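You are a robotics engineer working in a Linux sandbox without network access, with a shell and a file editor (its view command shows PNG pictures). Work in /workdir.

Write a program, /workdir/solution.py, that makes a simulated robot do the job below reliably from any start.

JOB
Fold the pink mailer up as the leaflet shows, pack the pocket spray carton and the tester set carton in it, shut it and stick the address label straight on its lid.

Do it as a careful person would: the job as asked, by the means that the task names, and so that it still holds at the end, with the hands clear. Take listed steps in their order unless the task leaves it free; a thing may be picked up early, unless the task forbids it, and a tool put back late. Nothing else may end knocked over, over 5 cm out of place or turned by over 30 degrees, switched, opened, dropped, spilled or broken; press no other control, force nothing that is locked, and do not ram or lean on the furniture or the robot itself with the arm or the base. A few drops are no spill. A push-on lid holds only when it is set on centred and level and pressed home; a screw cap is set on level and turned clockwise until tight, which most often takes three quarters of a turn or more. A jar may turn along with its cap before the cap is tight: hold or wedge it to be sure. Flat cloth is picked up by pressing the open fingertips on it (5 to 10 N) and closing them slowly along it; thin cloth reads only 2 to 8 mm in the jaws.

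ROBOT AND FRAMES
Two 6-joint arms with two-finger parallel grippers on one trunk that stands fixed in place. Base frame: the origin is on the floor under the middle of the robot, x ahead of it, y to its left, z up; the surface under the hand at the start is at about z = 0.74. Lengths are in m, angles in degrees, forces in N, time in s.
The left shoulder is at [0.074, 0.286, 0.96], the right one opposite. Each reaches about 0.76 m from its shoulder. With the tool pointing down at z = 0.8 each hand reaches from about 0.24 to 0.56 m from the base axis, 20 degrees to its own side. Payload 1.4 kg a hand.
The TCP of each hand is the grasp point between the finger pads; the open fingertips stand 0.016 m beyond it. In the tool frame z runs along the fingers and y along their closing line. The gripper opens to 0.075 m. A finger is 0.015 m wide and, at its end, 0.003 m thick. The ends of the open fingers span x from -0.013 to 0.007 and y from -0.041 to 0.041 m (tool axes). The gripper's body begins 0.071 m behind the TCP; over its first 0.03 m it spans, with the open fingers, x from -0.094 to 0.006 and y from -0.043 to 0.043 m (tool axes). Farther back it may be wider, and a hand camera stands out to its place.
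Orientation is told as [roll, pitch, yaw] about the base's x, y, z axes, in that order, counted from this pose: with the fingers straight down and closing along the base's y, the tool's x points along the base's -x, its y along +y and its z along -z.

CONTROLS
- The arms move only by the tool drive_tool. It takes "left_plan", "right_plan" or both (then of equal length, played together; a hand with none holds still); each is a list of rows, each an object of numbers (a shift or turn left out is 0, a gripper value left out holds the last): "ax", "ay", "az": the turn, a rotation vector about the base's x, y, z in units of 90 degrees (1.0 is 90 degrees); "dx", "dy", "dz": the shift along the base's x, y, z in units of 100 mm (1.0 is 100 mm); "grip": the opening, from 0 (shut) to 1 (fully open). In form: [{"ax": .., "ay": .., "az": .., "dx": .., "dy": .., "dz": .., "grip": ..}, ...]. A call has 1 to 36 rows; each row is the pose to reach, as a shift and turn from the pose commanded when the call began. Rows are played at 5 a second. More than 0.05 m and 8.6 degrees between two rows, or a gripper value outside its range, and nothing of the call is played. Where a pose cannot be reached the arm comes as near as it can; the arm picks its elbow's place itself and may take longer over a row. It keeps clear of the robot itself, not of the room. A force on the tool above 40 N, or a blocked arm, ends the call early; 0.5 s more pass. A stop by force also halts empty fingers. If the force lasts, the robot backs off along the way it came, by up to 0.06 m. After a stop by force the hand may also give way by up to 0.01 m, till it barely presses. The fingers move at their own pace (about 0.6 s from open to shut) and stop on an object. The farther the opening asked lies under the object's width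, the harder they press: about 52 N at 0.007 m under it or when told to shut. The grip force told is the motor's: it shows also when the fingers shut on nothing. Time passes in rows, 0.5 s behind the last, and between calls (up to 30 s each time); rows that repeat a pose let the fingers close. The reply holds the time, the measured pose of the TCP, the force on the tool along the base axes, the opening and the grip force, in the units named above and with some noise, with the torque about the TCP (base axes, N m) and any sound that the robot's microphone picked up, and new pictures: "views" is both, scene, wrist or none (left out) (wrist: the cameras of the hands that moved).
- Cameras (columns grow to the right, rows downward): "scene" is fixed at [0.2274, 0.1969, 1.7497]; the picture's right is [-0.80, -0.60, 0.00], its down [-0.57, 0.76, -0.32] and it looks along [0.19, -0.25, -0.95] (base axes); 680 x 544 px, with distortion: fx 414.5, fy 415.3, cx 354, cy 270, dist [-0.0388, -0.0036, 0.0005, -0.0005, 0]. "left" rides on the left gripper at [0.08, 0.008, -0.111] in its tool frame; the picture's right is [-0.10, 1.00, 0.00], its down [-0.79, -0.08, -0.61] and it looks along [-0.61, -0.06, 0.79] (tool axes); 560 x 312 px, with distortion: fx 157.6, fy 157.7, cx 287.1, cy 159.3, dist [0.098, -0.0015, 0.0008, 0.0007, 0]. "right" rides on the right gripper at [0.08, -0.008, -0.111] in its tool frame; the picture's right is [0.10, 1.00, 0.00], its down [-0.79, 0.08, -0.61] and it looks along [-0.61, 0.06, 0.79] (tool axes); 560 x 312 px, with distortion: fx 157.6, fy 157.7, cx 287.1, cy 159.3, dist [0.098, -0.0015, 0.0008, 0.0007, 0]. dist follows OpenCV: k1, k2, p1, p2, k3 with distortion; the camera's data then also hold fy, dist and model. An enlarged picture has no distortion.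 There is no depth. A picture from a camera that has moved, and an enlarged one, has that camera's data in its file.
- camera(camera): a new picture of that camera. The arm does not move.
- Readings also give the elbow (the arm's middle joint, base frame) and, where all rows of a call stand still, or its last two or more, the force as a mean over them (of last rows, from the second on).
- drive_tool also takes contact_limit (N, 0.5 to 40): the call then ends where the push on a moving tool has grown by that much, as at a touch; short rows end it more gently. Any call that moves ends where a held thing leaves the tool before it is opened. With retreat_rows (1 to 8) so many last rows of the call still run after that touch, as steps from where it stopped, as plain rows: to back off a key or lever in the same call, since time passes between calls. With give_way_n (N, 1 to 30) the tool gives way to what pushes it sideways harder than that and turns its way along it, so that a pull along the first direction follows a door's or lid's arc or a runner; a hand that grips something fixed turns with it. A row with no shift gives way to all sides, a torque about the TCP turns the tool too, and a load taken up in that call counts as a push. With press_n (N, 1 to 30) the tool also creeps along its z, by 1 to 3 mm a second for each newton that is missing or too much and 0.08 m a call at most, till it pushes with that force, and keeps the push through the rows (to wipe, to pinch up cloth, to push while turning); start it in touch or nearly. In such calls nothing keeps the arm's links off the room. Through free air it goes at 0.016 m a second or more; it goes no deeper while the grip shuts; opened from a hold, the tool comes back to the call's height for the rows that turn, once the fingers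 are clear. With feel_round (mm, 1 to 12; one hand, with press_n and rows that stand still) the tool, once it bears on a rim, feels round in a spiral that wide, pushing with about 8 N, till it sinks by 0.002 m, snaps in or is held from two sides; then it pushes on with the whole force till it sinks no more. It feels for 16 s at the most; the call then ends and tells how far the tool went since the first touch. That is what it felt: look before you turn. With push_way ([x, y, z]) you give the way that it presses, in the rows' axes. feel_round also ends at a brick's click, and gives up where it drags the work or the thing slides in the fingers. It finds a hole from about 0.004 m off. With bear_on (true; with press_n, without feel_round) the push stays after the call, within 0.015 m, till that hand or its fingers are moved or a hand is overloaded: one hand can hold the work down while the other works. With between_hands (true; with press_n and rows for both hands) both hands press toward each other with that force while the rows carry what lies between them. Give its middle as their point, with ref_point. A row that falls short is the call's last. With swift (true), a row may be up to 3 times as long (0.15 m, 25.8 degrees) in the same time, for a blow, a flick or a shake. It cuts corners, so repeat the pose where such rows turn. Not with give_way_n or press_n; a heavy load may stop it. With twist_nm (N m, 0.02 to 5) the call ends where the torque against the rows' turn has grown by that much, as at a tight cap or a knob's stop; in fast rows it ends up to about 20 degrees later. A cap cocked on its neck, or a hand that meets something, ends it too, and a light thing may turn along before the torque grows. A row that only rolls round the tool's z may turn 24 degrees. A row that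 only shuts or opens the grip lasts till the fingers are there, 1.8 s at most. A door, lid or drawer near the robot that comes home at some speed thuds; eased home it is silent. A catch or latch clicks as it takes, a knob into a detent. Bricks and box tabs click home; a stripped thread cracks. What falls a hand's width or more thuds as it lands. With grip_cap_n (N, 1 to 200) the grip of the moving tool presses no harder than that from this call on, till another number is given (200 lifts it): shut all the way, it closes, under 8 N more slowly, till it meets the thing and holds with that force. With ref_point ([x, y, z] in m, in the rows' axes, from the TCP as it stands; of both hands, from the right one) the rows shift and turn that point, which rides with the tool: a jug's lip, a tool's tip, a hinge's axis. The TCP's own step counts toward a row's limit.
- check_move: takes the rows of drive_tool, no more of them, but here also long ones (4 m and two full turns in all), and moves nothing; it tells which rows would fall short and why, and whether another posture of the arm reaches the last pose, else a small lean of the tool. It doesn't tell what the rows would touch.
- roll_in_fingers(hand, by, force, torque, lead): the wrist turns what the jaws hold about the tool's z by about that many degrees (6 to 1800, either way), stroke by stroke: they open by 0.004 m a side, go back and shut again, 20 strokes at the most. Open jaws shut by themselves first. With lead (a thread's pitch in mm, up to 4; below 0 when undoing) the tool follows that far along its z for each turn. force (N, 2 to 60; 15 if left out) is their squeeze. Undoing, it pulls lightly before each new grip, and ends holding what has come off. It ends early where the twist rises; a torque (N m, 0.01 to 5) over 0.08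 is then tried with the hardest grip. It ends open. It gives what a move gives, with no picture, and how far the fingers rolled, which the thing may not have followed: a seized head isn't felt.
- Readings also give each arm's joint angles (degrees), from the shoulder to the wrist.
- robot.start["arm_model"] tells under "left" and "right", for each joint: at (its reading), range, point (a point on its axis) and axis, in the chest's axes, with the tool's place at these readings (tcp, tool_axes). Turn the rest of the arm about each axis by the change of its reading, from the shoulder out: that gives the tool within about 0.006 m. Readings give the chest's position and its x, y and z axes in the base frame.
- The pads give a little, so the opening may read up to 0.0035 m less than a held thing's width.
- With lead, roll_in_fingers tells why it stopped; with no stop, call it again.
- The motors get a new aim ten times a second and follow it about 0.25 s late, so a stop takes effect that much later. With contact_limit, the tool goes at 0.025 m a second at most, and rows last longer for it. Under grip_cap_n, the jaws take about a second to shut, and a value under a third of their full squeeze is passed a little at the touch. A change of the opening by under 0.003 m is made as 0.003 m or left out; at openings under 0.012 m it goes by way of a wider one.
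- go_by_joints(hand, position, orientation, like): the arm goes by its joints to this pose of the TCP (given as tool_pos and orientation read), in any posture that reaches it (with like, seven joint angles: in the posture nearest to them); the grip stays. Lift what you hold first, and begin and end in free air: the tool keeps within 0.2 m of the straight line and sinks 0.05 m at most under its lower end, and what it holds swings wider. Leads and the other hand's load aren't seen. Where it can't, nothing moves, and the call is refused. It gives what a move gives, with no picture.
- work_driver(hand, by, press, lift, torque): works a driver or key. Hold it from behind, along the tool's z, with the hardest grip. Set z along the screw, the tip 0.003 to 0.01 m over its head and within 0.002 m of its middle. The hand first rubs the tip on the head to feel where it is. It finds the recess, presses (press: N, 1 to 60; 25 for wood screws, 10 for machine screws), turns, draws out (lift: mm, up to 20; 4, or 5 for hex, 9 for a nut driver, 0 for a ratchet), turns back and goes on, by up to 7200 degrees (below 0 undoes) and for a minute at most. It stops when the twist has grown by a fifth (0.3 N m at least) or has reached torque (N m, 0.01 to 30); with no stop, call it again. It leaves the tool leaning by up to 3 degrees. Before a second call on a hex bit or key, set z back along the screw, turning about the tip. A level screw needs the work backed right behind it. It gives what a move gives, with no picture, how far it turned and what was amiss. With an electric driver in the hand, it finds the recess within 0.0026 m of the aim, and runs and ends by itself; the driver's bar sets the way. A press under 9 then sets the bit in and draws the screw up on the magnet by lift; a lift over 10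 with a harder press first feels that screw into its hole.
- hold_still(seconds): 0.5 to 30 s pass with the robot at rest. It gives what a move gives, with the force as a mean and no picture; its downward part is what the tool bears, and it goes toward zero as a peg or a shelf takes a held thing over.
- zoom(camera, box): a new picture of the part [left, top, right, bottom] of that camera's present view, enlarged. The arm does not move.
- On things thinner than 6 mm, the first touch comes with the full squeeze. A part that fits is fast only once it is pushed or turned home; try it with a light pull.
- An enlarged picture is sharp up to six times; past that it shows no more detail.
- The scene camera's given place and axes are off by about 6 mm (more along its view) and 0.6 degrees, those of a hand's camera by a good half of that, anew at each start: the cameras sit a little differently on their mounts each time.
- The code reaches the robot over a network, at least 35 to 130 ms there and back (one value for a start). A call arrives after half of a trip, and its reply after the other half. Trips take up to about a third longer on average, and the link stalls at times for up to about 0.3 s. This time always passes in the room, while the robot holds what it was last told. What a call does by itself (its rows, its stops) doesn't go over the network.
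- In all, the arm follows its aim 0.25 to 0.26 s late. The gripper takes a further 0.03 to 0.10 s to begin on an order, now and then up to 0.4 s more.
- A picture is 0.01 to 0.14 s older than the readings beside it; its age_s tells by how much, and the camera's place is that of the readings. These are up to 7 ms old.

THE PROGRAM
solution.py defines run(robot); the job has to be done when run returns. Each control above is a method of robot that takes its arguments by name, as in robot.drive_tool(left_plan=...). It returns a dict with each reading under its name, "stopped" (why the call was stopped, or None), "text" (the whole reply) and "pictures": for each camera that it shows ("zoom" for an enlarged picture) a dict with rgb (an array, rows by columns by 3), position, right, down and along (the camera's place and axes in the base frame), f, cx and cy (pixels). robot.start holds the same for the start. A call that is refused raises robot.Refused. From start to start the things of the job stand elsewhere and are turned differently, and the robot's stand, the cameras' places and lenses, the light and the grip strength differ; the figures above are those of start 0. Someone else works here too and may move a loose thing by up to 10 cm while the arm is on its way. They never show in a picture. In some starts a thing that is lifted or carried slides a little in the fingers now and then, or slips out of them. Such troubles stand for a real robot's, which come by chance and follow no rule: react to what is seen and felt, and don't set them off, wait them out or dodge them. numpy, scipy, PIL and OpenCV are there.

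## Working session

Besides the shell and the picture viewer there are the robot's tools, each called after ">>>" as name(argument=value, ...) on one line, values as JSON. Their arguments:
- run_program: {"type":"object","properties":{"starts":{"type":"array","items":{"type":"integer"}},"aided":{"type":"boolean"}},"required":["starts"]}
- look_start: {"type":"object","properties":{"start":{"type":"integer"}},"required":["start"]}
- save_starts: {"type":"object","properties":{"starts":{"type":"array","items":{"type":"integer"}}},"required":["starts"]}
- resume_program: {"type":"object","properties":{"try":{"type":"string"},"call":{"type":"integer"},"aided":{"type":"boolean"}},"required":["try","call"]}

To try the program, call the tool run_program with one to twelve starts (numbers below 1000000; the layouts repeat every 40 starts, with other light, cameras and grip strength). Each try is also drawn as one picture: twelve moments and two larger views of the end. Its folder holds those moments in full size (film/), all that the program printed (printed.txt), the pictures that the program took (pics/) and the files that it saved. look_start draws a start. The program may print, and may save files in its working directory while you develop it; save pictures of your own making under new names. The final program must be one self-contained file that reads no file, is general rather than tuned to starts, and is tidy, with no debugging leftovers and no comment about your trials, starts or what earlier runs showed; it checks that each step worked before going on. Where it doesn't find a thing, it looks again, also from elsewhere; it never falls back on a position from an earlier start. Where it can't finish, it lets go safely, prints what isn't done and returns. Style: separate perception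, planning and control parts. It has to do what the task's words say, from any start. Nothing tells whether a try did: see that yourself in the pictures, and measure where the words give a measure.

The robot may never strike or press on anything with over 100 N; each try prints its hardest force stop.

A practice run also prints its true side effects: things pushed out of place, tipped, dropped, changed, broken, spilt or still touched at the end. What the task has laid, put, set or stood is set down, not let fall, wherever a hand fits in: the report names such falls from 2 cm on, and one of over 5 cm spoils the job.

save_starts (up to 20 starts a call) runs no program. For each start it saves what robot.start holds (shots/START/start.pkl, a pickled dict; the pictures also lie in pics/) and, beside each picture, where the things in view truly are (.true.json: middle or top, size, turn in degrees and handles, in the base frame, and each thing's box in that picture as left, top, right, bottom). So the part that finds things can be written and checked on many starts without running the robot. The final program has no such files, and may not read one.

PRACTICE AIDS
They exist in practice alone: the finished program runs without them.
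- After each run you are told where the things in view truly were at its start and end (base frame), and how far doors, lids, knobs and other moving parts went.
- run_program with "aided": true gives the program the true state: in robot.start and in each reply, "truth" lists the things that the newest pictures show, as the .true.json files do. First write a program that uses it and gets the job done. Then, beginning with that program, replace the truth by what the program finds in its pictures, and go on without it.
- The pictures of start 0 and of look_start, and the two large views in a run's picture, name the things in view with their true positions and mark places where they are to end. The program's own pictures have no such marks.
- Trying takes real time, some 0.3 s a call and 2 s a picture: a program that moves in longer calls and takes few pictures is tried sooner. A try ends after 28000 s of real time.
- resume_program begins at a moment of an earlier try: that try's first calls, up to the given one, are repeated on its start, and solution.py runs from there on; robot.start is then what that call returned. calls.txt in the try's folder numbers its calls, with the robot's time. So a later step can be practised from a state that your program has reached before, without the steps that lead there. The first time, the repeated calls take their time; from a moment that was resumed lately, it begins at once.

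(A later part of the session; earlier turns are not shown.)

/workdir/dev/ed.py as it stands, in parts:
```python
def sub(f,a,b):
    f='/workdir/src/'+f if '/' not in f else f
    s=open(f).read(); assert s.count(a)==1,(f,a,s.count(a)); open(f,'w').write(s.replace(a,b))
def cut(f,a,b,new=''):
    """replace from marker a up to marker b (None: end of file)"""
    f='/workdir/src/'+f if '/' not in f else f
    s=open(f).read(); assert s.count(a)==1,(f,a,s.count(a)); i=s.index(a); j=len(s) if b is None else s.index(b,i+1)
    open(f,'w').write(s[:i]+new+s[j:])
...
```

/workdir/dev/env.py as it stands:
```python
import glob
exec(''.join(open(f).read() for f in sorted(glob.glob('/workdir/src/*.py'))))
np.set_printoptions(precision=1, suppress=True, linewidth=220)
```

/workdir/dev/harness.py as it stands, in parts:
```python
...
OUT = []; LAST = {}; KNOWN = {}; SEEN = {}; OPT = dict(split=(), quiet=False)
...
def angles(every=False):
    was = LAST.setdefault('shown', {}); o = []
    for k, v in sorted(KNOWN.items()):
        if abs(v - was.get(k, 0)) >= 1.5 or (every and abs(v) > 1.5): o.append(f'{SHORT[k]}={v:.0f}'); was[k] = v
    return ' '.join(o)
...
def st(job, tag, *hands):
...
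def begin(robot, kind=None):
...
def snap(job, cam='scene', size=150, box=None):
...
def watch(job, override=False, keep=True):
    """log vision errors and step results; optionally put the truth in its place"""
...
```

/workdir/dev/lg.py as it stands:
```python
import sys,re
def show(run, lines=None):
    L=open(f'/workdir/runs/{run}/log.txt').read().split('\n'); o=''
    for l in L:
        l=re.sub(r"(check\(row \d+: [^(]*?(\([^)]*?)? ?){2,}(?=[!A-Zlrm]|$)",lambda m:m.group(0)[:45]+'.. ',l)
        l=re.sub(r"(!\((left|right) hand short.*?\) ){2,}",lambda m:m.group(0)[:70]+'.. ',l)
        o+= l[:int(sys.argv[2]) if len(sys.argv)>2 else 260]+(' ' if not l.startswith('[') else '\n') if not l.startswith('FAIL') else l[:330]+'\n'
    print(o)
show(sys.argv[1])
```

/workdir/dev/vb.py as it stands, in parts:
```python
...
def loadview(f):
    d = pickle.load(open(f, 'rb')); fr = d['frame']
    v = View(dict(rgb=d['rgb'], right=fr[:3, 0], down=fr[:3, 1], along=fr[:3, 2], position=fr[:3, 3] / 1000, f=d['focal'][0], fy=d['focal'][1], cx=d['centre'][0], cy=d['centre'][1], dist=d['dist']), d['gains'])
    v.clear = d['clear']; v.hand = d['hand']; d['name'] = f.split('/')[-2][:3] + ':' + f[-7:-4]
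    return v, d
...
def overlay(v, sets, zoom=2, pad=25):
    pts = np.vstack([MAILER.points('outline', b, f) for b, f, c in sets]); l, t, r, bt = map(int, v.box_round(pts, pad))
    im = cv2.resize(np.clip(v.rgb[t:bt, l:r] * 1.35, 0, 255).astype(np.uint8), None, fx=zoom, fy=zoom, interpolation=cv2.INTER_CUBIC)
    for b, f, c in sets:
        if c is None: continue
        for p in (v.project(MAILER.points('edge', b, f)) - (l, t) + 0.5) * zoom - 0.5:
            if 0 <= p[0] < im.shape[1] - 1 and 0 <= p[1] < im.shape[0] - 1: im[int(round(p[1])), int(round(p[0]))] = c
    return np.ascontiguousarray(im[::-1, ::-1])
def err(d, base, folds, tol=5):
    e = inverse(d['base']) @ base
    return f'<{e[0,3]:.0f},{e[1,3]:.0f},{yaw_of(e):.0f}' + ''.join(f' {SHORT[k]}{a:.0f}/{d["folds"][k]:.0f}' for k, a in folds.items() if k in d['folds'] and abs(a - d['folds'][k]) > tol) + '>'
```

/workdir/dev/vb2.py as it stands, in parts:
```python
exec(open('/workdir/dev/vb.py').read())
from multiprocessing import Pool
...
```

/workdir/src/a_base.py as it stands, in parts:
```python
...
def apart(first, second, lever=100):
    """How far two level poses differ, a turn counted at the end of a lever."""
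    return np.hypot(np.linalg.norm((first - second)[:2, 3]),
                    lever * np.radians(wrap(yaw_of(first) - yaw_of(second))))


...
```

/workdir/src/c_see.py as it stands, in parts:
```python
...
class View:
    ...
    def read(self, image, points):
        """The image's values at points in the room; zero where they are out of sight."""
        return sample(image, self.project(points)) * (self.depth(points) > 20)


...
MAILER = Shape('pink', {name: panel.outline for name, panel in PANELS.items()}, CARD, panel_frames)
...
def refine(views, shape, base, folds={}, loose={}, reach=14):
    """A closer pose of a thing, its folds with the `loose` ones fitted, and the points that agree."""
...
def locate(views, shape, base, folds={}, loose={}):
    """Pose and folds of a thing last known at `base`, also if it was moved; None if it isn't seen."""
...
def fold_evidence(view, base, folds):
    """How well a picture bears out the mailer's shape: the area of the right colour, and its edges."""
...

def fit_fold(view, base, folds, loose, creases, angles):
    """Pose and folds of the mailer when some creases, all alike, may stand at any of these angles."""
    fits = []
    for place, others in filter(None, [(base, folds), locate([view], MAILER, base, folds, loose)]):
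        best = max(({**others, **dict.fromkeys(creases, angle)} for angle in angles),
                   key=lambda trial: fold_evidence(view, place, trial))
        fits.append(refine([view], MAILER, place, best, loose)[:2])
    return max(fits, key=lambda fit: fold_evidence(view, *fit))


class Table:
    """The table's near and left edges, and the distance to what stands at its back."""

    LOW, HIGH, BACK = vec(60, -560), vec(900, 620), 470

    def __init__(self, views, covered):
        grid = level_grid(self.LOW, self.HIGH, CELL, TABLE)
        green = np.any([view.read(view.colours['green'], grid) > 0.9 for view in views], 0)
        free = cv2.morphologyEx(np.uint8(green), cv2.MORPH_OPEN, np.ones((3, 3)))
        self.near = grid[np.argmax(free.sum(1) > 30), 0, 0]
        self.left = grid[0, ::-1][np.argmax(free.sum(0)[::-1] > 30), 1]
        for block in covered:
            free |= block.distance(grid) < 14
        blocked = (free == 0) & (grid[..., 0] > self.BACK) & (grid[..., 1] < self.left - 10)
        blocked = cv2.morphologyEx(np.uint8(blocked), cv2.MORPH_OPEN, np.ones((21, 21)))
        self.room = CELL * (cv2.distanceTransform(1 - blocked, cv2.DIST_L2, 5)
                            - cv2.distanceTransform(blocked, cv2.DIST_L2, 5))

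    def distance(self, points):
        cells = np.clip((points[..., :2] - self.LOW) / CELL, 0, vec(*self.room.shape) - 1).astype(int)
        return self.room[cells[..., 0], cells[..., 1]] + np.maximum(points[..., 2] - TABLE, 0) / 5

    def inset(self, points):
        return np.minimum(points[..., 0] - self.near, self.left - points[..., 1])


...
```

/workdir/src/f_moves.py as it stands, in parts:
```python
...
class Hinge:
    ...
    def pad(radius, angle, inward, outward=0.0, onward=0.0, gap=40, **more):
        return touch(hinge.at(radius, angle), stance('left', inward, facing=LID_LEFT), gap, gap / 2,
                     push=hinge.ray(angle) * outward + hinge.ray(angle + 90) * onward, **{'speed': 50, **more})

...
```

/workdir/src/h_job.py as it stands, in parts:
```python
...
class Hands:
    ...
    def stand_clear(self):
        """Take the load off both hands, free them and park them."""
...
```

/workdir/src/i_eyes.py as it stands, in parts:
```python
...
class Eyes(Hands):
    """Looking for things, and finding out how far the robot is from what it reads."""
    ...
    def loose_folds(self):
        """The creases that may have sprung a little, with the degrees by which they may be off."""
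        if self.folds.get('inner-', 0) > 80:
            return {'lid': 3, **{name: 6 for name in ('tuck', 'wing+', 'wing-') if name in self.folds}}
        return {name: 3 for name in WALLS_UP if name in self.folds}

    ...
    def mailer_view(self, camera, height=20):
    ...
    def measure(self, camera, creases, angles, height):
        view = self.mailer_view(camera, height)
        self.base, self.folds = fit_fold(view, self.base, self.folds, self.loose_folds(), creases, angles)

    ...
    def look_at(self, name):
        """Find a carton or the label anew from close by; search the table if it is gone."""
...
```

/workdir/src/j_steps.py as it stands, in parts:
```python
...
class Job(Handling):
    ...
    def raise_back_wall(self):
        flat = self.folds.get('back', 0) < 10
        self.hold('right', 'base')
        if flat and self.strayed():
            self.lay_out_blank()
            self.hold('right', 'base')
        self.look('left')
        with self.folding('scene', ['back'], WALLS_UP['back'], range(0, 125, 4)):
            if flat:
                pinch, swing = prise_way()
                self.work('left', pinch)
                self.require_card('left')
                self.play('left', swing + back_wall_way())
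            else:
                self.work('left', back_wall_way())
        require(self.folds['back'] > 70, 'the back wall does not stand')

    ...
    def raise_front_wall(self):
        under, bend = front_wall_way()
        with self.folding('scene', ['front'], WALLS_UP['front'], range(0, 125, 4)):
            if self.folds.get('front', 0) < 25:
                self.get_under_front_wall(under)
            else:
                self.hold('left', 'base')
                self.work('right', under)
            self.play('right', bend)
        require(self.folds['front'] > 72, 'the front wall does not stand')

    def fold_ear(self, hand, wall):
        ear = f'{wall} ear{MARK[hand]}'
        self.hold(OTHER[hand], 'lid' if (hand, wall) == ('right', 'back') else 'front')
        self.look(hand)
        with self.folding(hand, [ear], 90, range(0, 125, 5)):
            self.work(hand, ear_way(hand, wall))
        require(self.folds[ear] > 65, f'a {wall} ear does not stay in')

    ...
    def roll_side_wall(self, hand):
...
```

```bash
cd /workdir && cat dev/harness.py dev/mk.py | cut -c1-260
```

```text
import pickle, time, sys
np.set_printoptions(precision=1, suppress=True, linewidth=220)
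OUT = []; LAST = {}; KNOWN = {}; SEEN = {}; OPT = dict(split=(), quiet=False)
NAMES = {'pink mailer ' + k: v for k, v in {'front wall': 'front', 'back wall': 'back', 'lid': 'lid', 'tuck flap': 'tuck', **{f'{s} {a}': b + m for s, m in (('left', '-'), ('right', '+')) for a, b in (('front ear', 'front ear'), ('back ear', 'back ear'), ('out
SHORT = {'front': 'F', 'back': 'B', 'lid': 'L', 'tuck': 'T', **{a + m: b + m for m in '+-' for a, b in (('front ear', 'fe'), ('back ear', 'be'), ('outer', 'o'), ('top', 't'), ('inner', 'i'), ('wing', 'w'))}}
def log(line, show=False):
    open('log.txt', 'a').write(line + '\n')
    if show or OPT.get('verbose'): print(line)
def note(*a):
    print(*[round(float(x), 2) if isinstance(x, (float, np.floating)) else x for x in a])
def absorb(t):
    if t is None: return
    LAST['truth'] = t = t['things'] if isinstance(t, dict) else t
    SEEN.update({x['name']: x for x in t}); KNOWN.update({NAMES[x['name']]: x['now'] for x in t if x['name'] in NAMES})
def angles(every=False):
    was = LAST.setdefault('shown', {}); o = []
    for k, v in sorted(KNOWN.items()):
        if abs(v - was.get(k, 0)) >= 1.5 or (every and abs(v) > 1.5): o.append(f'{SHORT[k]}={v:.0f}'); was[k] = v
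    return ' '.join(o)
def true_place(name):
    t = SEEN[name]; return LAST.get('gauge', np.eye(4)) @ flat_pose(t['centre'][0] * 1000, t['centre'][1] * 1000, t['yaw'])
def true_base(): return true_place('pink mailer')
class Spy:
    def __init__(s, robot): s.robot = robot; s.start = robot.start; s.Refused = robot.Refused; s.n = 0; absorb(robot.start.get('truth'))
    def __getattr__(s, name):
        def call(**kw):
            r = getattr(s.robot, name)(**kw); s.n += 1
            absorb(r.get('truth') or None)
            if 'time_s' in r: LAST['t'] = r['time_s']
            ex = [l for l in r['text'].split('\n') if l and not l.startswith(('left_', 'right_', 'chest', 'time_s', 'left joints', 'right joints', 'truth', 'stops so far'))]
            if r.get('stopped'): OUT.append(f'!!STOP@{s.n + (STATE["call"] if STATE else 0)}(' + r['stopped'][:70] + ')')
            elif name == 'check_move':
                if 'short' in r['text']: OUT.append('check(' + r['text'][r['text'].find('(') + 1:][:40] + f' {missed_by(r["text"])})'); open('checks.txt', 'a').write(r['text'] + '\n')
            elif ex and name not in ('camera', 'zoom'): OUT.append('!(' + ';'.join(e.replace('out of reach, approached as far as the arm can', 'short')[:70] for e in ex) + ')')
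            return r
        return call
def st(job, tag, *hands):
    aided = LAST.get('truth') is not None
    if aided: [job.rig.robot.camera(camera=c) for c in (*hands[:1], 'scene')]
    base = np.eye(4) if job.base is None else job.base; inv = inverse(base); out = ''
    def I(v): return '[' + ' '.join(str(int(round(x))) for x in v) + ']'
    for h in hands:
        a = job.rig[h]; out += f' {h[0]}{I(apply(inv, a.tip))} lag{I(inv[:3,:3] @ a.lag)} F{I(inv[:3,:3] @ a.load)} g{a.gap:.0f}'
    if aided and 'pink mailer' in SEEN and job.base is not None:
        m = SEEN['pink mailer']; out += f' box{I(apply(inv, true_base()[:3, 3] + UP * (m["centre"][2] * 1000 - 741)))}y{wrap(yaw_of(true_base()) - yaw_of(base)):.0f}' + (f't{m["tilt"]}' if m['tilt'] else '')
    print(f'{tag}:{out} {angles()}')
def save(job, name):
    r = job.rig
    d = dict(arms={h: dict(sag=r[h].sag, offsets=r[h].offsets, mount=r[h].mount, command=r[h].command, aim=(r[h].aim.tool, r[h].aim.gap, r[h].aim.push)) for h in HANDS},
             known=KNOWN, seen=SEEN, scene_error=r.scene_error, scene_place=r.scene_place, call=r.robot.n + (STATE['call'] if STATE else 0),
             heard='click' * ('click' in r.heard), gains=r.gains, table=job.table and vars(job.table),
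             job={k: v for k, v in job.__dict__.items() if k not in ('rig', 'survey', 'scene', 'table', 'overviews', 'label_grip') and not callable(v)})
    if job.label_grip: g = job.label_grip; d['grip'] = (g.slope, g.askew, g.flip)
    pickle.dump(d, open(name + '.pkl', 'wb')); log(f"[{name} {d['call']}]")
def trace(job, *names):
    """print the state after these methods; ways of steps named in OPT['split'] stop by stop"""
    for name in names:
        def wrapped(*a, _f=getattr(job, name), _n=name, **k):
            hands = [h for h in a[:1] if isinstance(h, str) and h in HANDS]
            if _n == 'let_go' and a[0] not in job.holds: return
            try: return _f(*a, **k)
            finally: st(job, ' '.join([_n] + [x for x in a[1:] if isinstance(x, str)]), *hands)
        setattr(job, name, wrapped)
def slowly(job, hand, way, marks=None, tag=''):
    job.travel(hand, way[0].placed(job.base))
    for k, s in enumerate(way[1:], 1):
        job.play(hand, [s])
        if (marks is None and s.rest) or (marks and k in marks) or k == len(way) - 1: st(job, f'{tag}{k}', hand)
def begin(robot, kind=None):
    spy = Spy(robot)
    if STATE:
        spy.start = dict(spy.hold_still(seconds=0.5)); spy.start['pictures'] = {'scene': spy.camera(camera='scene')['pictures']['scene']}
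    job = (kind or globals().get('Job', Eyes))(spy)
    if STATE:
        for h in HANDS: job.rig[h].__dict__.update(STATE['arms'][h]); job.rig[h].aim = Stop(*job.rig[h].aim)
        job.rig.scene_error = STATE['scene_error']; job.rig.gains = STATE['gains']; job.rig.heard = STATE.get('heard', ''); job.__dict__.update(STATE['job']); job.overviews = []
        if 'grip' in STATE: job.label_grip = LabelGrip(*STATE['grip'])
        if STATE['table']: job.table = Table.__new__(Table); job.table.__dict__.update(STATE['table'])
        KNOWN.update(STATE.get('known', {})); SEEN.update(STATE.get('seen', {}))
        LAST['gauge'] = getattr(job, 'gauge', np.eye(4)); angles()
    job.scene = job.rig.placed('scene', spy.start['pictures']['scene'])
    return job
SNAPS = []
def snap(job, cam='scene', size=150, box=None):
    if cam == 'scene': v = job.rig.view('scene', job.scene.box_round(apply(job.base, [(a * size, b * size, c) for a in (-1, 1) for b in (-1, 1) for c in (0, 100)])))
    else: v = job.rig.view(cam, box)
    h = 270; SNAPS.append(cv2.resize(v.rgb, (v.rgb.shape[1] * h // v.rgb.shape[0], h), interpolation=cv2.INTER_AREA))
    rows, row = [], []
    for im in SNAPS:
        if sum(i.shape[1] for i in row) + im.shape[1] > 1100: rows.append(row); row = []
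        row.append(im)
    rows = [np.hstack(r) for r in rows + [row]]; w = max(r.shape[1] for r in rows)
    cv2.imwrite('snaps.png', np.vstack([np.pad(r, ((0, 0), (0, w - r.shape[1]), (0, 0))) for r in rows])[..., ::-1])
    return v
def set_gauge(job):
    job.rig.view('scene'); LAST['gauge'] = np.eye(4); job.gauge = LAST['gauge'] = job.base @ inverse(true_base())
TRUE_NAMES = dict(spray='pocket spray carton', tester='tester set carton', label='address label')
def cheat(job):
    job.rig.view('scene'); job.base = true_base(); job.folds.update(KNOWN)
def errors(job):
    for k, n in TRUE_NAMES.items():
        if k in job.places and n in SEEN: t = true_place(n); print(k, job.places[k][:2, 3], 'err', (job.places[k] - t)[:2, 3], round(wrap(yaw_of(job.places[k]) - yaw_of(t), 180 + 180 * (k == 'label'))), end='; ')
    print()

def P(b): return f'({b[0,3]:.0f},{b[1,3]:.0f},{yaw_of(b):.0f})'
def verr(job, names=()):
    if LAST.get('truth') is None or 'pink mailer' not in SEEN: return ''
    e = inverse(true_base()) @ job.base
    return f'<{e[0,3]:.0f},{e[1,3]:.0f},{yaw_of(e):.0f}' + ''.join(f' {SHORT[k]}{v:.0f}/{KNOWN[k]:.0f}' for k, v in job.folds.items() if k in KNOWN and (k in names or abs(v - KNOWN[k]) > (14 if k[:3] in ('top', 'inn') else 8))) + '>'
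def watch(job, override=False, keep=True):
    """log vision errors and step results; optionally put the truth in its place"""
    aided = LAST.get('truth') is not None; last = []; out = OUT; G = globals()
    def calls(): return job.rig.robot.n + (STATE['call'] if STATE else 0)
    def flush(show=False):
        o = []
        for x in out:
            x = x.replace("the arm would meet the robot's bo", 'BO').replace('the arm would meet the other arm', 'OTHER')
            key = re.sub(r'row \d+', '', x)[:22]
            if not (o and x[:1] in 'c!' and key == o[-1][0]): o.append((key, x))
        log(' '.join(x for _, x in o), show); out.clear()
    def wrap_method(name, f): g = getattr(job, name); setattr(job, name, lambda *a, **k: f(g, *a, **k))
    def mview(g, *a, **k):
        v = g(*a, **k); last[:] = [v]; LAST['before'] = (job.base, dict(job.folds)); return v
    def dump(tag, v=None, **more):
        v = v or (last and last[0])
        if aided: job.rig.robot.camera(camera='scene')
        if not (keep and v): return
        pickle.dump(dict(tag=tag, rgb=v.rgb, frame=v.frame, focal=v.focal, centre=v.centre, dist=v.distortion, clear=v.clear, hand=v.hand, gains=job.rig.gains[v.hand or 'scene'], before=LAST.get('before'),
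                         got=(job.base, dict(job.folds)), base=true_base() if aided else job.base, folds=dict(KNOWN), **more), open(f'view{calls():04d}.pkl', 'wb'))
    def look(g, hand):
        try: r = g(hand)
        except Failure as e: out.append('LOST'); dump(('look',)); raise
        dump(('look',)); out.append(hand[0] + verr(job))
        if override: job.base = true_base(); job.folds.update(KNOWN)
        return MAILER, job.base, job.folds
    def measure(g, hand, creases, angles, *a):
        g(hand, creases, angles, *a); dump(('measure', creases, angles)); out.append('m' + (verr(job, creases[:1]) or f'{job.folds[creases[0]]:.0f}'))
        if override: job.base = true_base(); job.folds.update(KNOWN)
    def thing_error(name, place):
        if aided and TRUE_NAMES[name] in SEEN:
            e = inverse(true_place(TRUE_NAMES[name])) @ place; out.append(f'{name[:2]}<{e[0,3]:.0f},{e[1,3]:.0f},{wrap(yaw_of(e), 180):.0f}>')
    def look_at(g, name): r = g(name); thing_error(name, r[1]); return r
    def look_at_lid(g): r = g(); thing_error('label', r[1]); out.append('on' + P(inverse(job.base) @ r[1])); return r
    def find_things(g):
        g()
        for n in SHAPES: thing_error(n, job.places[n])
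    def stand_clear(g):
        if sys.exc_info()[0] is Failure:
            out.append(f'CLEAR@{calls()}({sys.exc_info()[1]})')
            if OPT.get('snap_fail', True) and len(SNAPS) < 12 and job.base is not None: snap(job)
        g()
    def insist(g, step, *a, **k):
        def logged(*a):
            tag = ' '.join([step.__name__] + [x[0] if x in HANDS else x for x in a if isinstance(x, str)])
            try: r = step(*a)
            except Failure as e:
                out.insert(0, f'FAIL {tag}: {e}'); out.append(angles()); flush(True)
                if OPT.get('stop'): snap(job); raise SystemExit
                raise
            if step.__name__ == 'calibrate' and aided: set_gauge(job)
            out.insert(0, tag + (P(job.base) if step.__name__ in ('lay_out_blank', 'bring') else '')); out.append(angles()); flush(); return r
        return g(logged, *a, **k)
    for n, f in dict(mailer_view=mview, look=look, measure=measure, look_at=look_at, look_at_lid=look_at_lid, find_things=find_things, insist=insist, stand_clear=stand_clear).items(): wrap_method(n, f)
    moved = G['was_moved']
    def was_moved(views, shape, base, folds={}):
        r = moved(views, shape, base, folds)
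        if r: out.append('MOVED'); dump(('moved', shape.colour), views[0], place=base)
        return r and not override
    G['was_moved'] = was_moved
    return out
def verdict(job):
    if LAST.get('truth') is None: return
    for c in ('left', 'right', 'scene'): job.rig.robot.camera(camera=c)
    inv = inverse(true_base()); o = f't={LAST["t"]:.0f} ' + ' '.join(f'{SHORT[k]}{v:.0f}' for k, v in sorted(KNOWN.items()) if abs(v - 90) > 4 and k[:4] != 'wing')
    for k, n in TRUE_NAMES.items():
        if n in SEEN: o += f' {k[:2]}{P(inv @ true_place(n))}z{SEEN[n]["centre"][2] * 1000 - 740:.0f}'
    log('END ' + o, True)
PHASES = ['get_ready', 'fold_walls', 'fold_sides', 'pack_cartons', 'shut', 'label']
def phases(job, last=99):
    """run the job from the saved step on, saving after each step, up to step `last`"""
    count = [0, 0]; job.done = getattr(job, 'done', 0); insist = job.insist
    def counted(step, *a, **k):
        if count[1]: return insist(step, *a, **k)
        count[0] += 1
        if count[0] <= job.done: return
        if count[0] > last: raise SystemExit
        if count[0] == job.done + 1 and count[0] > 16 and STATE and STATE['job']['done'] == job.done: job.folds = dict(keep)
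        count[1] = 1; insist(step, *a, **k); count[1] = 0; job.done = count[0]
        if count[0] >= 3 and OPT.get('save', True): save(job, f's{count[0]}')
    job.insist = counted; keep = dict(job.folds)
    if job.done: job.find_things = lambda: None
    try:
        for p in PHASES: getattr(job, p)()
    except Failure as e: log(f'GAVE UP in step {count[0]}: {e}', True)
    except SystemExit: return
    job.stand_clear(); verdict(job)
"""mk.py experiment.py [run/state]: build a practice solution.py"""
import sys, glob, pickle, base64
src = ''.join(open(f).read() for f in sorted(glob.glob('/workdir/src/*.py')))
src += open('/workdir/dev/harness.py').read()
if len(sys.argv) > 2:
    raw = open(f'/workdir/runs/{sys.argv[2]}.pkl', 'rb').read(); print('resume at call', pickle.loads(raw)['call'])
    src += f'import base64\nSTATE = pickle.loads(base64.b64decode({base64.b64encode(raw)!r}))\n'
else: src += 'STATE = None\n'
src += open(sys.argv[1]).read()
compile(src, 'solution.py', 'exec'); open('/workdir/solution.py', 'w').write(src)
```

```bash
cd /workdir && cat > dev/vb3.py <<'EOF'
import os, sys; os.environ['OMP_NUM_THREADS']='1'
exec(open('/workdir/dev/vb.py').read())
from multiprocessing import Pool
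def loose_of(folds):
    e = Eyes.__new__(Eyes); e.folds = folds; return e.loose_folds()
def size(d, base, folds, keys=()):
    return max([apart(base, d['base'])] + [abs(folds[k] - d['folds'].get(k, 0)) / 2 for k in keys])
def one(f):
    v, d = loadview(f); tag = d['tag']
    if tag[0] not in ('look', 'measure') or not d.get('before'): return None
    base, folds = d['before']; keys = tag[1][:1] if tag[0] == 'measure' else ()
    r = fit_fold(v, base, folds, loose_of(folds), tag[1], tag[2]) if tag[0] == 'measure' else locate([v], MAILER, base, folds, loose_of(folds))
    a = size(d, *d['got'], keys); b = size(d, *r, keys) if r else 99
    return f[14:].replace('start', '').replace('view', '').replace('.pkl', ''), tag[0][0], a, b, err(d, *d['got'], 7), err(d, *r, 7) if r else None
if __name__ == '__main__':
    fs = sum([sorted(glob.glob(f'/workdir/runs/{p}*/view*.pkl')) for p in sys.argv[1:]], [])
    with Pool(2) as p: rs = [r for r in p.map(one, fs) if r]
    print(len(rs), 'old median', np.median([r[2] for r in rs]).round(1), 'new', np.median([r[3] for r in rs]).round(1), 'bad', sum(r[2] > 7 for r in rs), sum(r[3] > 7 for r in rs))
    for r in rs:
        if r[3] > 7 or r[2] > 7: print(r[0], r[1], r[4][:60], '->', (r[5] or 'None')[:60])
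EOF
time python dev/vb3.py 081 083 086
```

```text
223 old median 3.2 new 3.1 bad 44 43
081_0/0060 l <55,16,30 B-10/-0> -> <51,17,33>
081_1/0487 m <-105,-31,43 w+90/101 w-90/98 T102/55> -> <-105,-31,43 w+90/101 w-90/98 T102/55>
081_1/0518 m <6,3,-1 w+90/101 w-90/97> -> <6,3,-1 w+90/101 w-90/97>
081_1/0524 l <7,2,-1 w+90/101 w-90/97> -> <7,2,-1 w+90/101 w-90/97>
081_2/0103 l <-57,39,-105> -> <-62,42,-106>
081_2/0119 l <-52,53,-108> -> <-42,58,-110>
081_2/0135 l <-34,63,-116> -> <-51,54,-109>
081_2/0151 l <-52,63,-121 B-7/0> -> <-35,64,-112>
081_2/0167 l <-44,50,-123 B-8/0> -> <-44,50,-123 B-8/0>
081_2/0183 l <-35,48,-127 B-10/0> -> <-35,48,-127 B-10/0>
081_2/0199 l <-34,47,-127 B-10/0> -> <-34,47,-127 B-10/0>
081_2/0215 l <-33,47,-127 B-10/0> -> <-33,47,-127 B-10/0>
081_2/0238 l <-32,47,-127 B-10/0> -> <-32,47,-127 B-10/0>
081_2/0254 l <-33,46,-127 B-11/0> -> <-33,46,-127 B-11/0>
081_2/0270 l <-33,47,-127 B-10/0> -> <-33,47,-127 B-10/0>
081_2/0286 l <-33,48,-127 B-10/0> -> <-33,48,-127 B-10/0>
081_2/0302 l <-33,48,-127 B-10/0> -> <-33,48,-127 B-10/0>
081_2/0318 l <-33,48,-127 B-10/0> -> <-33,48,-127 B-10/0>
081_2/0334 l <-32,47,-127 B-10/0> -> <-32,47,-127 B-10/0>
081_2/0350 l <-33,47,-127 B-10/0> -> <-33,47,-127 B-10/0>
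083_2/0228 l <-1,7,0> -> <-1,7,0>
083_2/0269 l <-1,7,-0> -> <-1,7,-0>
083_3/0235 l <-3,15,0> -> <-3,15,0>
083_3/0245 l <-1,21,0> -> <-1,21,0>
083_3/0255 l <-1,21,0> -> <-2,21,0>
086_0/0192 m <-1,-1,0> -> <-1,9,1 B86/75 F77/84>
086_2/0324 l <-4,-8,-0 F84/69 fe+85/77> -> <-4,-8,-0 F83/69 fe+85/77>
086_2/0349 m <-5,32,-9 B91/76 F84/72 t+50/32 i+50/71> -> <-4,35,-8 B92/76 F84/72 t+50/32 i+50/71>
086_2/0367 l <-2,20,7 B87/78 F84/72 t+50/32 i+50/71> -> <-2,20,7 B87/78 F84/72 t+50/32 i+50/71>
086_2/0375 l <-2,18,7 B86/78 F84/72 t+50/32 i+50/71> -> <-2,18,7 B86/78 F84/72 t+50/32 i+50/71>
086_2/0383 l <2,-0,-1 B81/71 F84/72 t+50/32 i+50/71> -> <3,4,-3 B85/71 t+50/32 i+50/71>
086_2/0397 m <-7,0,-0 F84/76 fe+85/95 t+50/10 i+50/72> -> <-7,0,-0 fe+85/95 t+50/10 i+50/72>
086_3/0156 l <3,12,3 F72/85> -> <0,2,0>
086_3/0164 l <3,12,4 F72/85> -> <0,3,0>
086_3/0182 m <0,0,-1 F68/89> -> <0,0,-1 F61/89>
086_3/0190 l <30,66,32 F68/89> -> <1,2,-1>
086_3/0233 m <0,1,-0 F52/87> -> <0,1,-0 F59/87>
086_4/0163 m <-325,-426,-59 B124/21> -> <-325,-426,-59 B104/21>
086_4/0167 l <-18,71,-157 B127/10> -> <-18,71,-157 B127/10>
086_4/0184 l <4,3,179 B133/10> -> <4,3,179 B133/10>
086_4/0192 l <5,3,179 B136/10> -> <5,3,179 B136/10>
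086_4/0204 m <0,-1,179 B136/10> -> <0,-1,179 B136/10 F10/0>
086_4/0213 l <3,3,179 B141/10> -> <3,3,179 B134/10>
086_4/0226 m <0,-1,179 B141/10> -> <0,-1,179 B141/10 F10/0>
086_4/0237 l <3,3,179 B145/10> -> <3,3,179 B145/10 F9/0>
086_4/0250 m <0,-1,179 B145/10> -> <0,-1,179 B145/10 F10/0>
real	1m47.820s
user	3m9.284s
sys	0m1.537s
```

```bash
cd /workdir && cat dev/off.py | cut -c1-220 | head -40; cat > /tmp/t.py <<'EOF'
exec(open('/workdir/dev/vb3.py').read().split("if __name__")[0])
ims=[]
for f in ['086_start3/view0182','086_start3/view0148','086_start0/view0192']:
    v,d=loadview(f'/workdir/runs/{f}.pkl'); base,folds=d['before']; tag=d['tag']
    r=fit_fold(v, base, folds, loose_of(folds), tag[1], tag[2])
    print(f, tag[1], {k:round(a) for k,a in d['folds'].items() if abs(a)>2}, [round(fold_evidence(v,r[0],{**r[1],tag[1][0]:a})) for a in range(52,110,4)], round(fold_evidence(v,d['base'],d['folds'])))
    ims.append(overlay(v,[(*r,(255,255,0))],2)); ims.append(overlay(v,[(*r,None)],2))
h=max(i.shape[0] for i in ims)
ims=[cv2.resize(i,(i.shape[1]*330//i.shape[0],330)) for i in ims]
rows=[np.hstack(ims[k:k+2]) for k in (0,2,4)]; w=max(r.shape[1] for r in rows)
cv2.imwrite('/tmp/m.png', np.vstack([np.pad(r,((0,0),(0,w-r.shape[1]),(0,0))) for r in rows])[...,::-1])
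EOF
python /tmp/t.py
```

```text
"""offline loading of a run's pictures"""
exec(open('/workdir/dev/env.py').read())
import json, pickle, re, os
def load(run, name):
    d = json.load(open(f'/workdir/runs/{run}/pics/{name}.json')); d['rgb'] = cv2.imread(f'/workdir/runs/{run}/pics/{name}.png')[..., ::-1]
    return d
class FakeRobot:
    def __init__(s, run):
        s.start = pickle.load(open(f'/workdir/shots/{int(run.split("start")[1]) % 40}/start.pkl', 'rb'))
def views(run):
    rig = Rig(FakeRobot(run)); on = {h: inverse(rig[h].reading) @ View(load(run, '000_' + h)).told for h in HANDS}
    out = []; last = 'scene'
    for f in sorted(glob.glob(f'/workdir/runs/{run}/pics/*.png')):
        n = os.path.basename(f)[:-4]
        if n.startswith('000'): continue
        v = View(load(run, n)); v.name = n; cam = n[4:]
        if cam == 'zoom': cam = 'scene' if v.told[2, 3] > 1500 else last
        if cam != 'scene': v.hand = last = cam; v.reading = v.told @ inverse(on[cam]); v.gap = 75
        out.append(v)
    return rig, out
def place(rig, v):
    v.frame = rig.scene_error @ v.told if not v.hand else camera_place(v, rig[v.hand].shifted(v.reading, rig[v.hand].offsets), rig[v.hand].mount)
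def montage(ims, width=1200, name='/tmp/m.png'):
    rows, row = [], []
    for im in ims:
        if row and sum(i.shape[1] for i in row) + im.shape[1] > width: rows.append(row); row = []
        row.append(im)
    rows = [np.hstack([np.pad(i, ((0, max(j.shape[0] for j in r) - i.shape[0]), (0, 0), (0, 0))) for i in r]) for r in rows + [row]]; w = max(r.shape[1] for r in rows)
    cv2.imwrite(name, np.vstack([np.pad(r, ((0, 0), (0, w - r.shape[1]), (0, 0))) for r in rows])[..., ::-1])
def dots(v, px, col=(255, 255, 0), im=None):
    im = np.ascontiguousarray(v.rgb).copy() if im is None else im
    for p in px[v.contains(px)]: im[int(round(p[1])), int(round(p[0]))] = col
    return im
086_start3/view0182 ['front'] {'front ear-': -14, 'front': 89, 'back': 76, 'front ear+': -14} [1927, 1940, 1958, 2003, 1997, 1962, 1981, 1970, 1977, 1988, 1975, 1950, 1950, 1945, 1945] 1993
086_start3/view0148 ['front'] {'front': 85, 'back': 76} [1905, 1912, 1951, 2000, 1996, 1966, 1988, 1993, 2009, 1995, 1959, 1957, 1960, 1956, 1957] 2013
086_start0/view0192 ['front'] {'back': 75, 'front': 84} [1100, 1116, 1135, 1158, 1189, 1245, 1251, 1201, 1161, 1141, 1121, 1116, 1101, 1053, 1018] 1437
```

View /tmp/m.png

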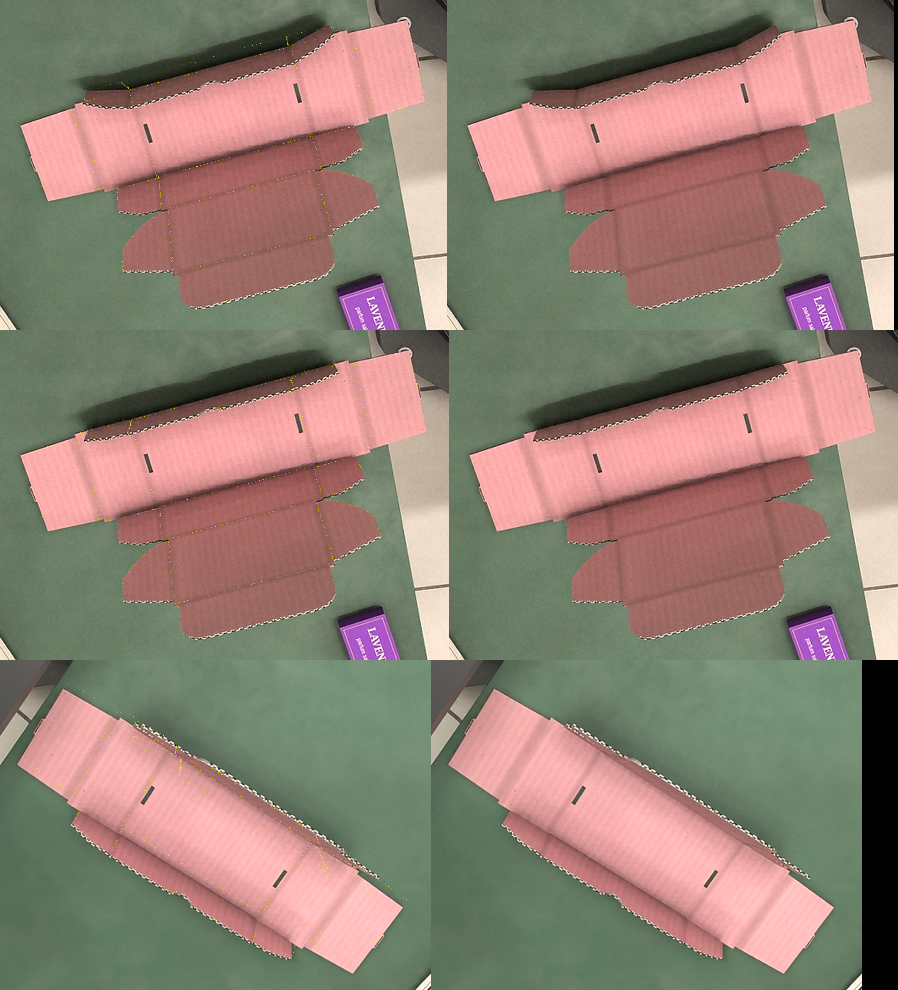

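```bash
cd /workdir && cat > /tmp/e.py <<'EOF'
exec(open('/workdir/dev/ed.py').read())
cut('c_see.py', 'def fit_fold(', 'class Table', '''def fit_fold(views, base, folds, loose, creases, angles):
    """Pose and folds of the mailer when some creases, all alike, may stand at any of these angles."""
    def evidence(fit):
        return sum(fold_evidence(view, *fit) for view in views)

    fits = []
    for place, others in filter(None, [(base, folds), locate(views, MAILER, base, folds, loose)]):
        best = max(((place, {**others, **dict.fromkeys(creases, angle)}) for angle in angles), key=evidence)
        fits += [best, refine(views, MAILER, *best, loose)[:2]]
    return max(fits, key=evidence)


''')
cut('i_eyes.py', '    def measure(', '    def look_at(', '''    def measure(self, cameras, creases, angles, height):
        views = [self.mailer_view(camera, height) for camera in cameras]
        self.base, self.folds = fit_fold(views, self.base, self.folds, self.loose_folds(), creases, angles)

    @contextmanager
    def folding(self, cameras, creases, aim, angles, height=20):
        """Whether the moves inside go well or not, the creases that they bend are measured afterwards."""
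        try:
            yield
        except Failure:
            self.stand_clear()
        self.folds = {**self.folds, **dict.fromkeys(creases, aim)}
        self.measure(cameras, creases, angles, height)

''')
sub('j_steps.py', "self.folding('scene', ['back']", "self.folding(['scene', 'right'], ['back']")
sub('j_steps.py', "self.folding('scene', ['front']", "self.folding(['scene', 'right'], ['front']")
s=open('/workdir/src/j_steps.py').read().replace('self.folding(hand, ', 'self.folding([hand], '); open('/workdir/src/j_steps.py','w').write(s)
EOF
python /tmp/e.py; sed -i 's/r = fit_fold(v, base/r = fit_fold([v], base/' dev/vb3.py; python dev/lg.py 086_start2 200 | cut -c1-420; cat src/e_plan.py | sed -n 1,116p
```

```text
calibrate  put_aside spray la<2,-6,-0> sp<1,2,-0> te<2,0,-1> la<2,-6,-0> sp<0,3,-1> sp<3,1,-1>  FAIL put_aside tester: the tester carton slipped from the fingers te<-1,2,-1> MOVED te<-1,1,-1> !!STOP@69(stopped in row 4 (left hand): the held thing left the tool; the comman) 
put_aside tester CLEAR@72(the tester carton slipped from the fingers) te<-3,0,1> MOVED te<-1,-0,0> te<-2,-3,0>  lay_out_blank(477,6,1)  calibrate  [s3 177]
raise_back_wall r<-2,-0,-0> l<-1,1,-0> !(left hand short: row 33 (row 33: joint 4 at its end (1 is at the shoul) m<-1,1,0 B80/80> B=80 [s4 204]
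raise_front_wall l<1,-0,0> r<-2,-0,-0> m<-1,2,-0 F84/84> B=76 F=84 [s5 238]
bring l front(435,105,-90) l<1,1,0> B=74 F=90 [s6 249]
fold_ear r front r<-1,-0,0> m<-2,-1,0 fe+85/95> fe+=95 [s7 261]
fold_ear r back l<-4,-3,0 fe+85/95> r<-2,-0,0 fe+85/95> m<-2,-1,0 fe+85/95 be+85/90> B=88 be+=90 F=84 L=2 [s8 284]
FAIL roll_side_wall r: a side wall does not stay up r<-2,-1,0 fe+85/95> !!STOP@299(stopped in row 4 (right hand): the held thing left the tool; the comma) m<-0,2,-1 F84/69 fe+85/76 o+0/0> F=69 fe+=76
FAIL roll_side_wall r: a side wall does not stay up CLEAR@306(a side wall does not stay up) check(row 24: joint 4 at its end (1 is at the  0.029) l<-4,-8,-0 F84/69 fe+85/77> r<-2,3,-1 F84/70 fe+85/77> m<-5,32,-9 B91/76 F84/72 o+50/51 t+50/32 i+50/71> B=76 F=72 fe+=86 i+=71 L=23 o+=51 t+=32
FAIL roll_side_wall r: a side wall does not stay up CLEAR@349(a side wall does not stay up) check(row 24: joint 4 at its end (1 is at the  0.029) l<-2,20,7 B87/78 F84/72 t+50/32 i+50/71> MOVED l<-2,18,7 B86/78 F84/72 t+50/32 i+50/71> r<2,-0,-1 B81/71 F84/72 t+50/32 i+50/71> m<-7,0,-0 fe+85/95 o+50/56 t+50/10 i+50/72> B=70 F=76 f
GAVE UP in step 9: a side wall does not stay up END t=871 B70 be--1 F76 fe+95 fe-1 i+72 i-1 L16 o+56 o-1 t+10 t-1 T0 sp(-160,-88,176)z9 te(-154,229,29)z8 la(392,-15,-13)z75 {'name': 'address label', 'centre': [0.382, -0.293, 0.815], 'size': [0.06, 0.08, 0.0], 'yaw': -103.0, 'tilt': 0, 'foot_top_z': [0.815, 0.816]}  


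# ============================================================== planning: room to move

MARGIN = 22.0
GUARD_BALL = (-44, 0, -75, 58)
RESTING_JOINTS = [(-40, 5, 98, 72, 90, 0), (-100, 5, 104, 66, 90, 0), (-100, 30, 71, 74, 90, 0)]


class Block:
    """A box in the room; `frame` is at its middle."""

    def __init__(self, frame, size):
        self.frame, self.size = frame, vec(*size)

    @classmethod
    def standing(cls, place, size):
        return cls(place @ pose(UP * size[2] / 2), size)

    def distance(self, points):
        beyond = abs(apply(inverse(self.frame), points)) - self.size / 2
        return np.linalg.norm(np.maximum(beyond, 0), axis=-1) + np.minimum(beyond.max(-1), 0)


TABLE_TOP = Block(pose((500, 0, TABLE - 200)), (3000, 3000, 400))
TRUNK = Block(pose((0, 0, 660)), (320, 1200, 390))


def mailer_blocks(base, folds):
    blocks = []
    for name, frame in panel_frames(base, folds).items():
        low, high = PANELS[name].outline.min(0), PANELS[name].outline.max(0)
        blocks.append(Block(frame @ pose((low + high) / 2), high - low + UP * CARD))
    return blocks


def thing_block(name, place):
    """A carton's block, or for the label that of its feeder."""
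    if name == 'label':
        return Block.standing(place @ pose((0, FEEDER_BEHIND_LABEL, -FEEDER[2])), FEEDER)
    return Block.standing(place, CARTONS[name])


class Room:
    """What one arm must keep clear of: blocks, the other arm, the trunk and, if given, a table's edges."""

    def __init__(self, hand, on_hand, blocks, other=None, table=None):
        self.hand, self.blocks, self.other, self.table = hand, blocks, other, table
        self.on_hand = np.vstack([GUARD_BALL, on_hand])

    def clearances(self, tools):
        """For each pose of a stack, the distance to each thing; the trunk comes last."""
        centres, radii = arm_balls(self.hand, tools, self.on_hand)
        found = [(block.distance(centres[:, 1:]) - radii[1:]).min(1) for block in self.blocks]
        if self.other:
            spans = np.linalg.norm(centres[:, :, None] - self.other[0][0], axis=-1)
            found.append((spans - radii[:, None] - self.other[1]).min((1, 2)))
        if self.table:
            found.append(self.table.inset(apply(tools, TIP)) / 2)
        found.append((TRUNK.distance(centres) - radii).min(1))
        return np.stack(found, 1)


def by_joints(hand, corners):
    """Tool poses close together on straight lines in joint space through the corners."""
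    joints = [corners[0]]
    for start, end in zip(corners, corners[1:]):
        tips = apply(tool_pose(hand, [start, end]), TIP)
        count = int(max(abs(end - start).max() / 6.5, np.linalg.norm(tips[1] - tips[0]) / 32)) + 1
        joints += list(np.linspace(start, end, count + 1)[1:])
    return tool_pose(hand, joints)


def ways_out(hand, tool, height):
    """Joint-space corners of a few ways from a pose up to a height over the table."""
    tip, ways = apply(tool, TIP), []
    for aside in (vec(0, 0, 0), tool[:3, 2] * -60, vec(-70, 0, 0), vec(-20, SIDE[hand] * 100, 0)):
        rise = max(0.0, TABLE + height - tip[2] - aside[2])
        shifts = [aside + UP * rise * part for part in np.linspace(0, 1, int(rise / 55) + 2)]
        joints = joints_for(hand, np.array([pose(shift) @ tool for shift in shifts]))
        corners = [joints_for(hand, tool), *within_range(joints, 5)]
        ways.append([corner for k, corner in enumerate(corners)
                     if k == 0 or abs(corner - corners[k - 1]).max() > 0.01])
    return ways


def plan_travel(room, start, goal):
    """Paths of tool poses from start to goal, the clear and short ones first."""
    hand, options = room.hand, []
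    ends = room.clearances(np.array([start, goal]))
    for height in (0, 60, 110, 180, 260):
        for out in ways_out(hand, start, height):
            for back in ways_out(hand, goal, height):
                path = by_joints(hand, out + back[::-1])
                steps = np.linalg.norm(np.diff(apply(path, [TIP, WRIST]), axis=0), axis=2).max(1)
                gone = np.append(0, np.cumsum(steps))[:, None]
                needed = np.minimum(np.minimum(ends[0] + gone / 6, ends[1] + (gone[-1] - gone) / 6),
                                    MARGIN) - 3
                lacks = np.maximum(needed - room.clearances(path), 0).max(0)
                lack = lacks.max() + 3 * lacks[-1]
                options.append((lack * 200 + gone[-1, 0], lack, path[1:]))
        if sum(lack == 0 for _, lack, _ in options) >= 3:
            break
    return [path for _, _, path in sorted(options, key=lambda option: option[0])]


def plan_rest(hand, eye):
    """A pose for the idle arm in which it hides little of the table from a camera at `eye`."""
    rays = np.array([unit(spot - eye) for spot in level_grid((230, -280), (560, 300), 40, TABLE).reshape(-1, 3)])

    def hidden(tool):
        centres, radii = whole_arm_balls(hand, tool, hand_balls(FULL_GAP))
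        return (np.linalg.norm(np.cross(centres - eye, rays[:, None]), axis=2) < radii).any(1).mean()

    tools = tool_pose(hand, RESTING_JOINTS)
    return tools[np.argmin([hidden(tool) + 0.1 * k for k, tool in enumerate(tools)])]
```

```bash
cd /workdir && cat > dev/x2.py <<'EOF'
def run(robot):
    job = begin(robot); watch(job); OPT['stop'] = True
    mv = job.move; n = [0]
    def move(ways, **k):
        mv(ways, **k); n[0] += 1
        if n[0] >= 3: st(job, f'm{n[0]}', 'right', 'left')
        if n[0] in (4, 5, 6, 7): snap(job, 'right')
    job.move = move
    job.roll_side_wall('right'); print(OUT)
EOF
python dev/mk.py dev/x2.py 086_start2/s8
```

```text
resume at call 284
```

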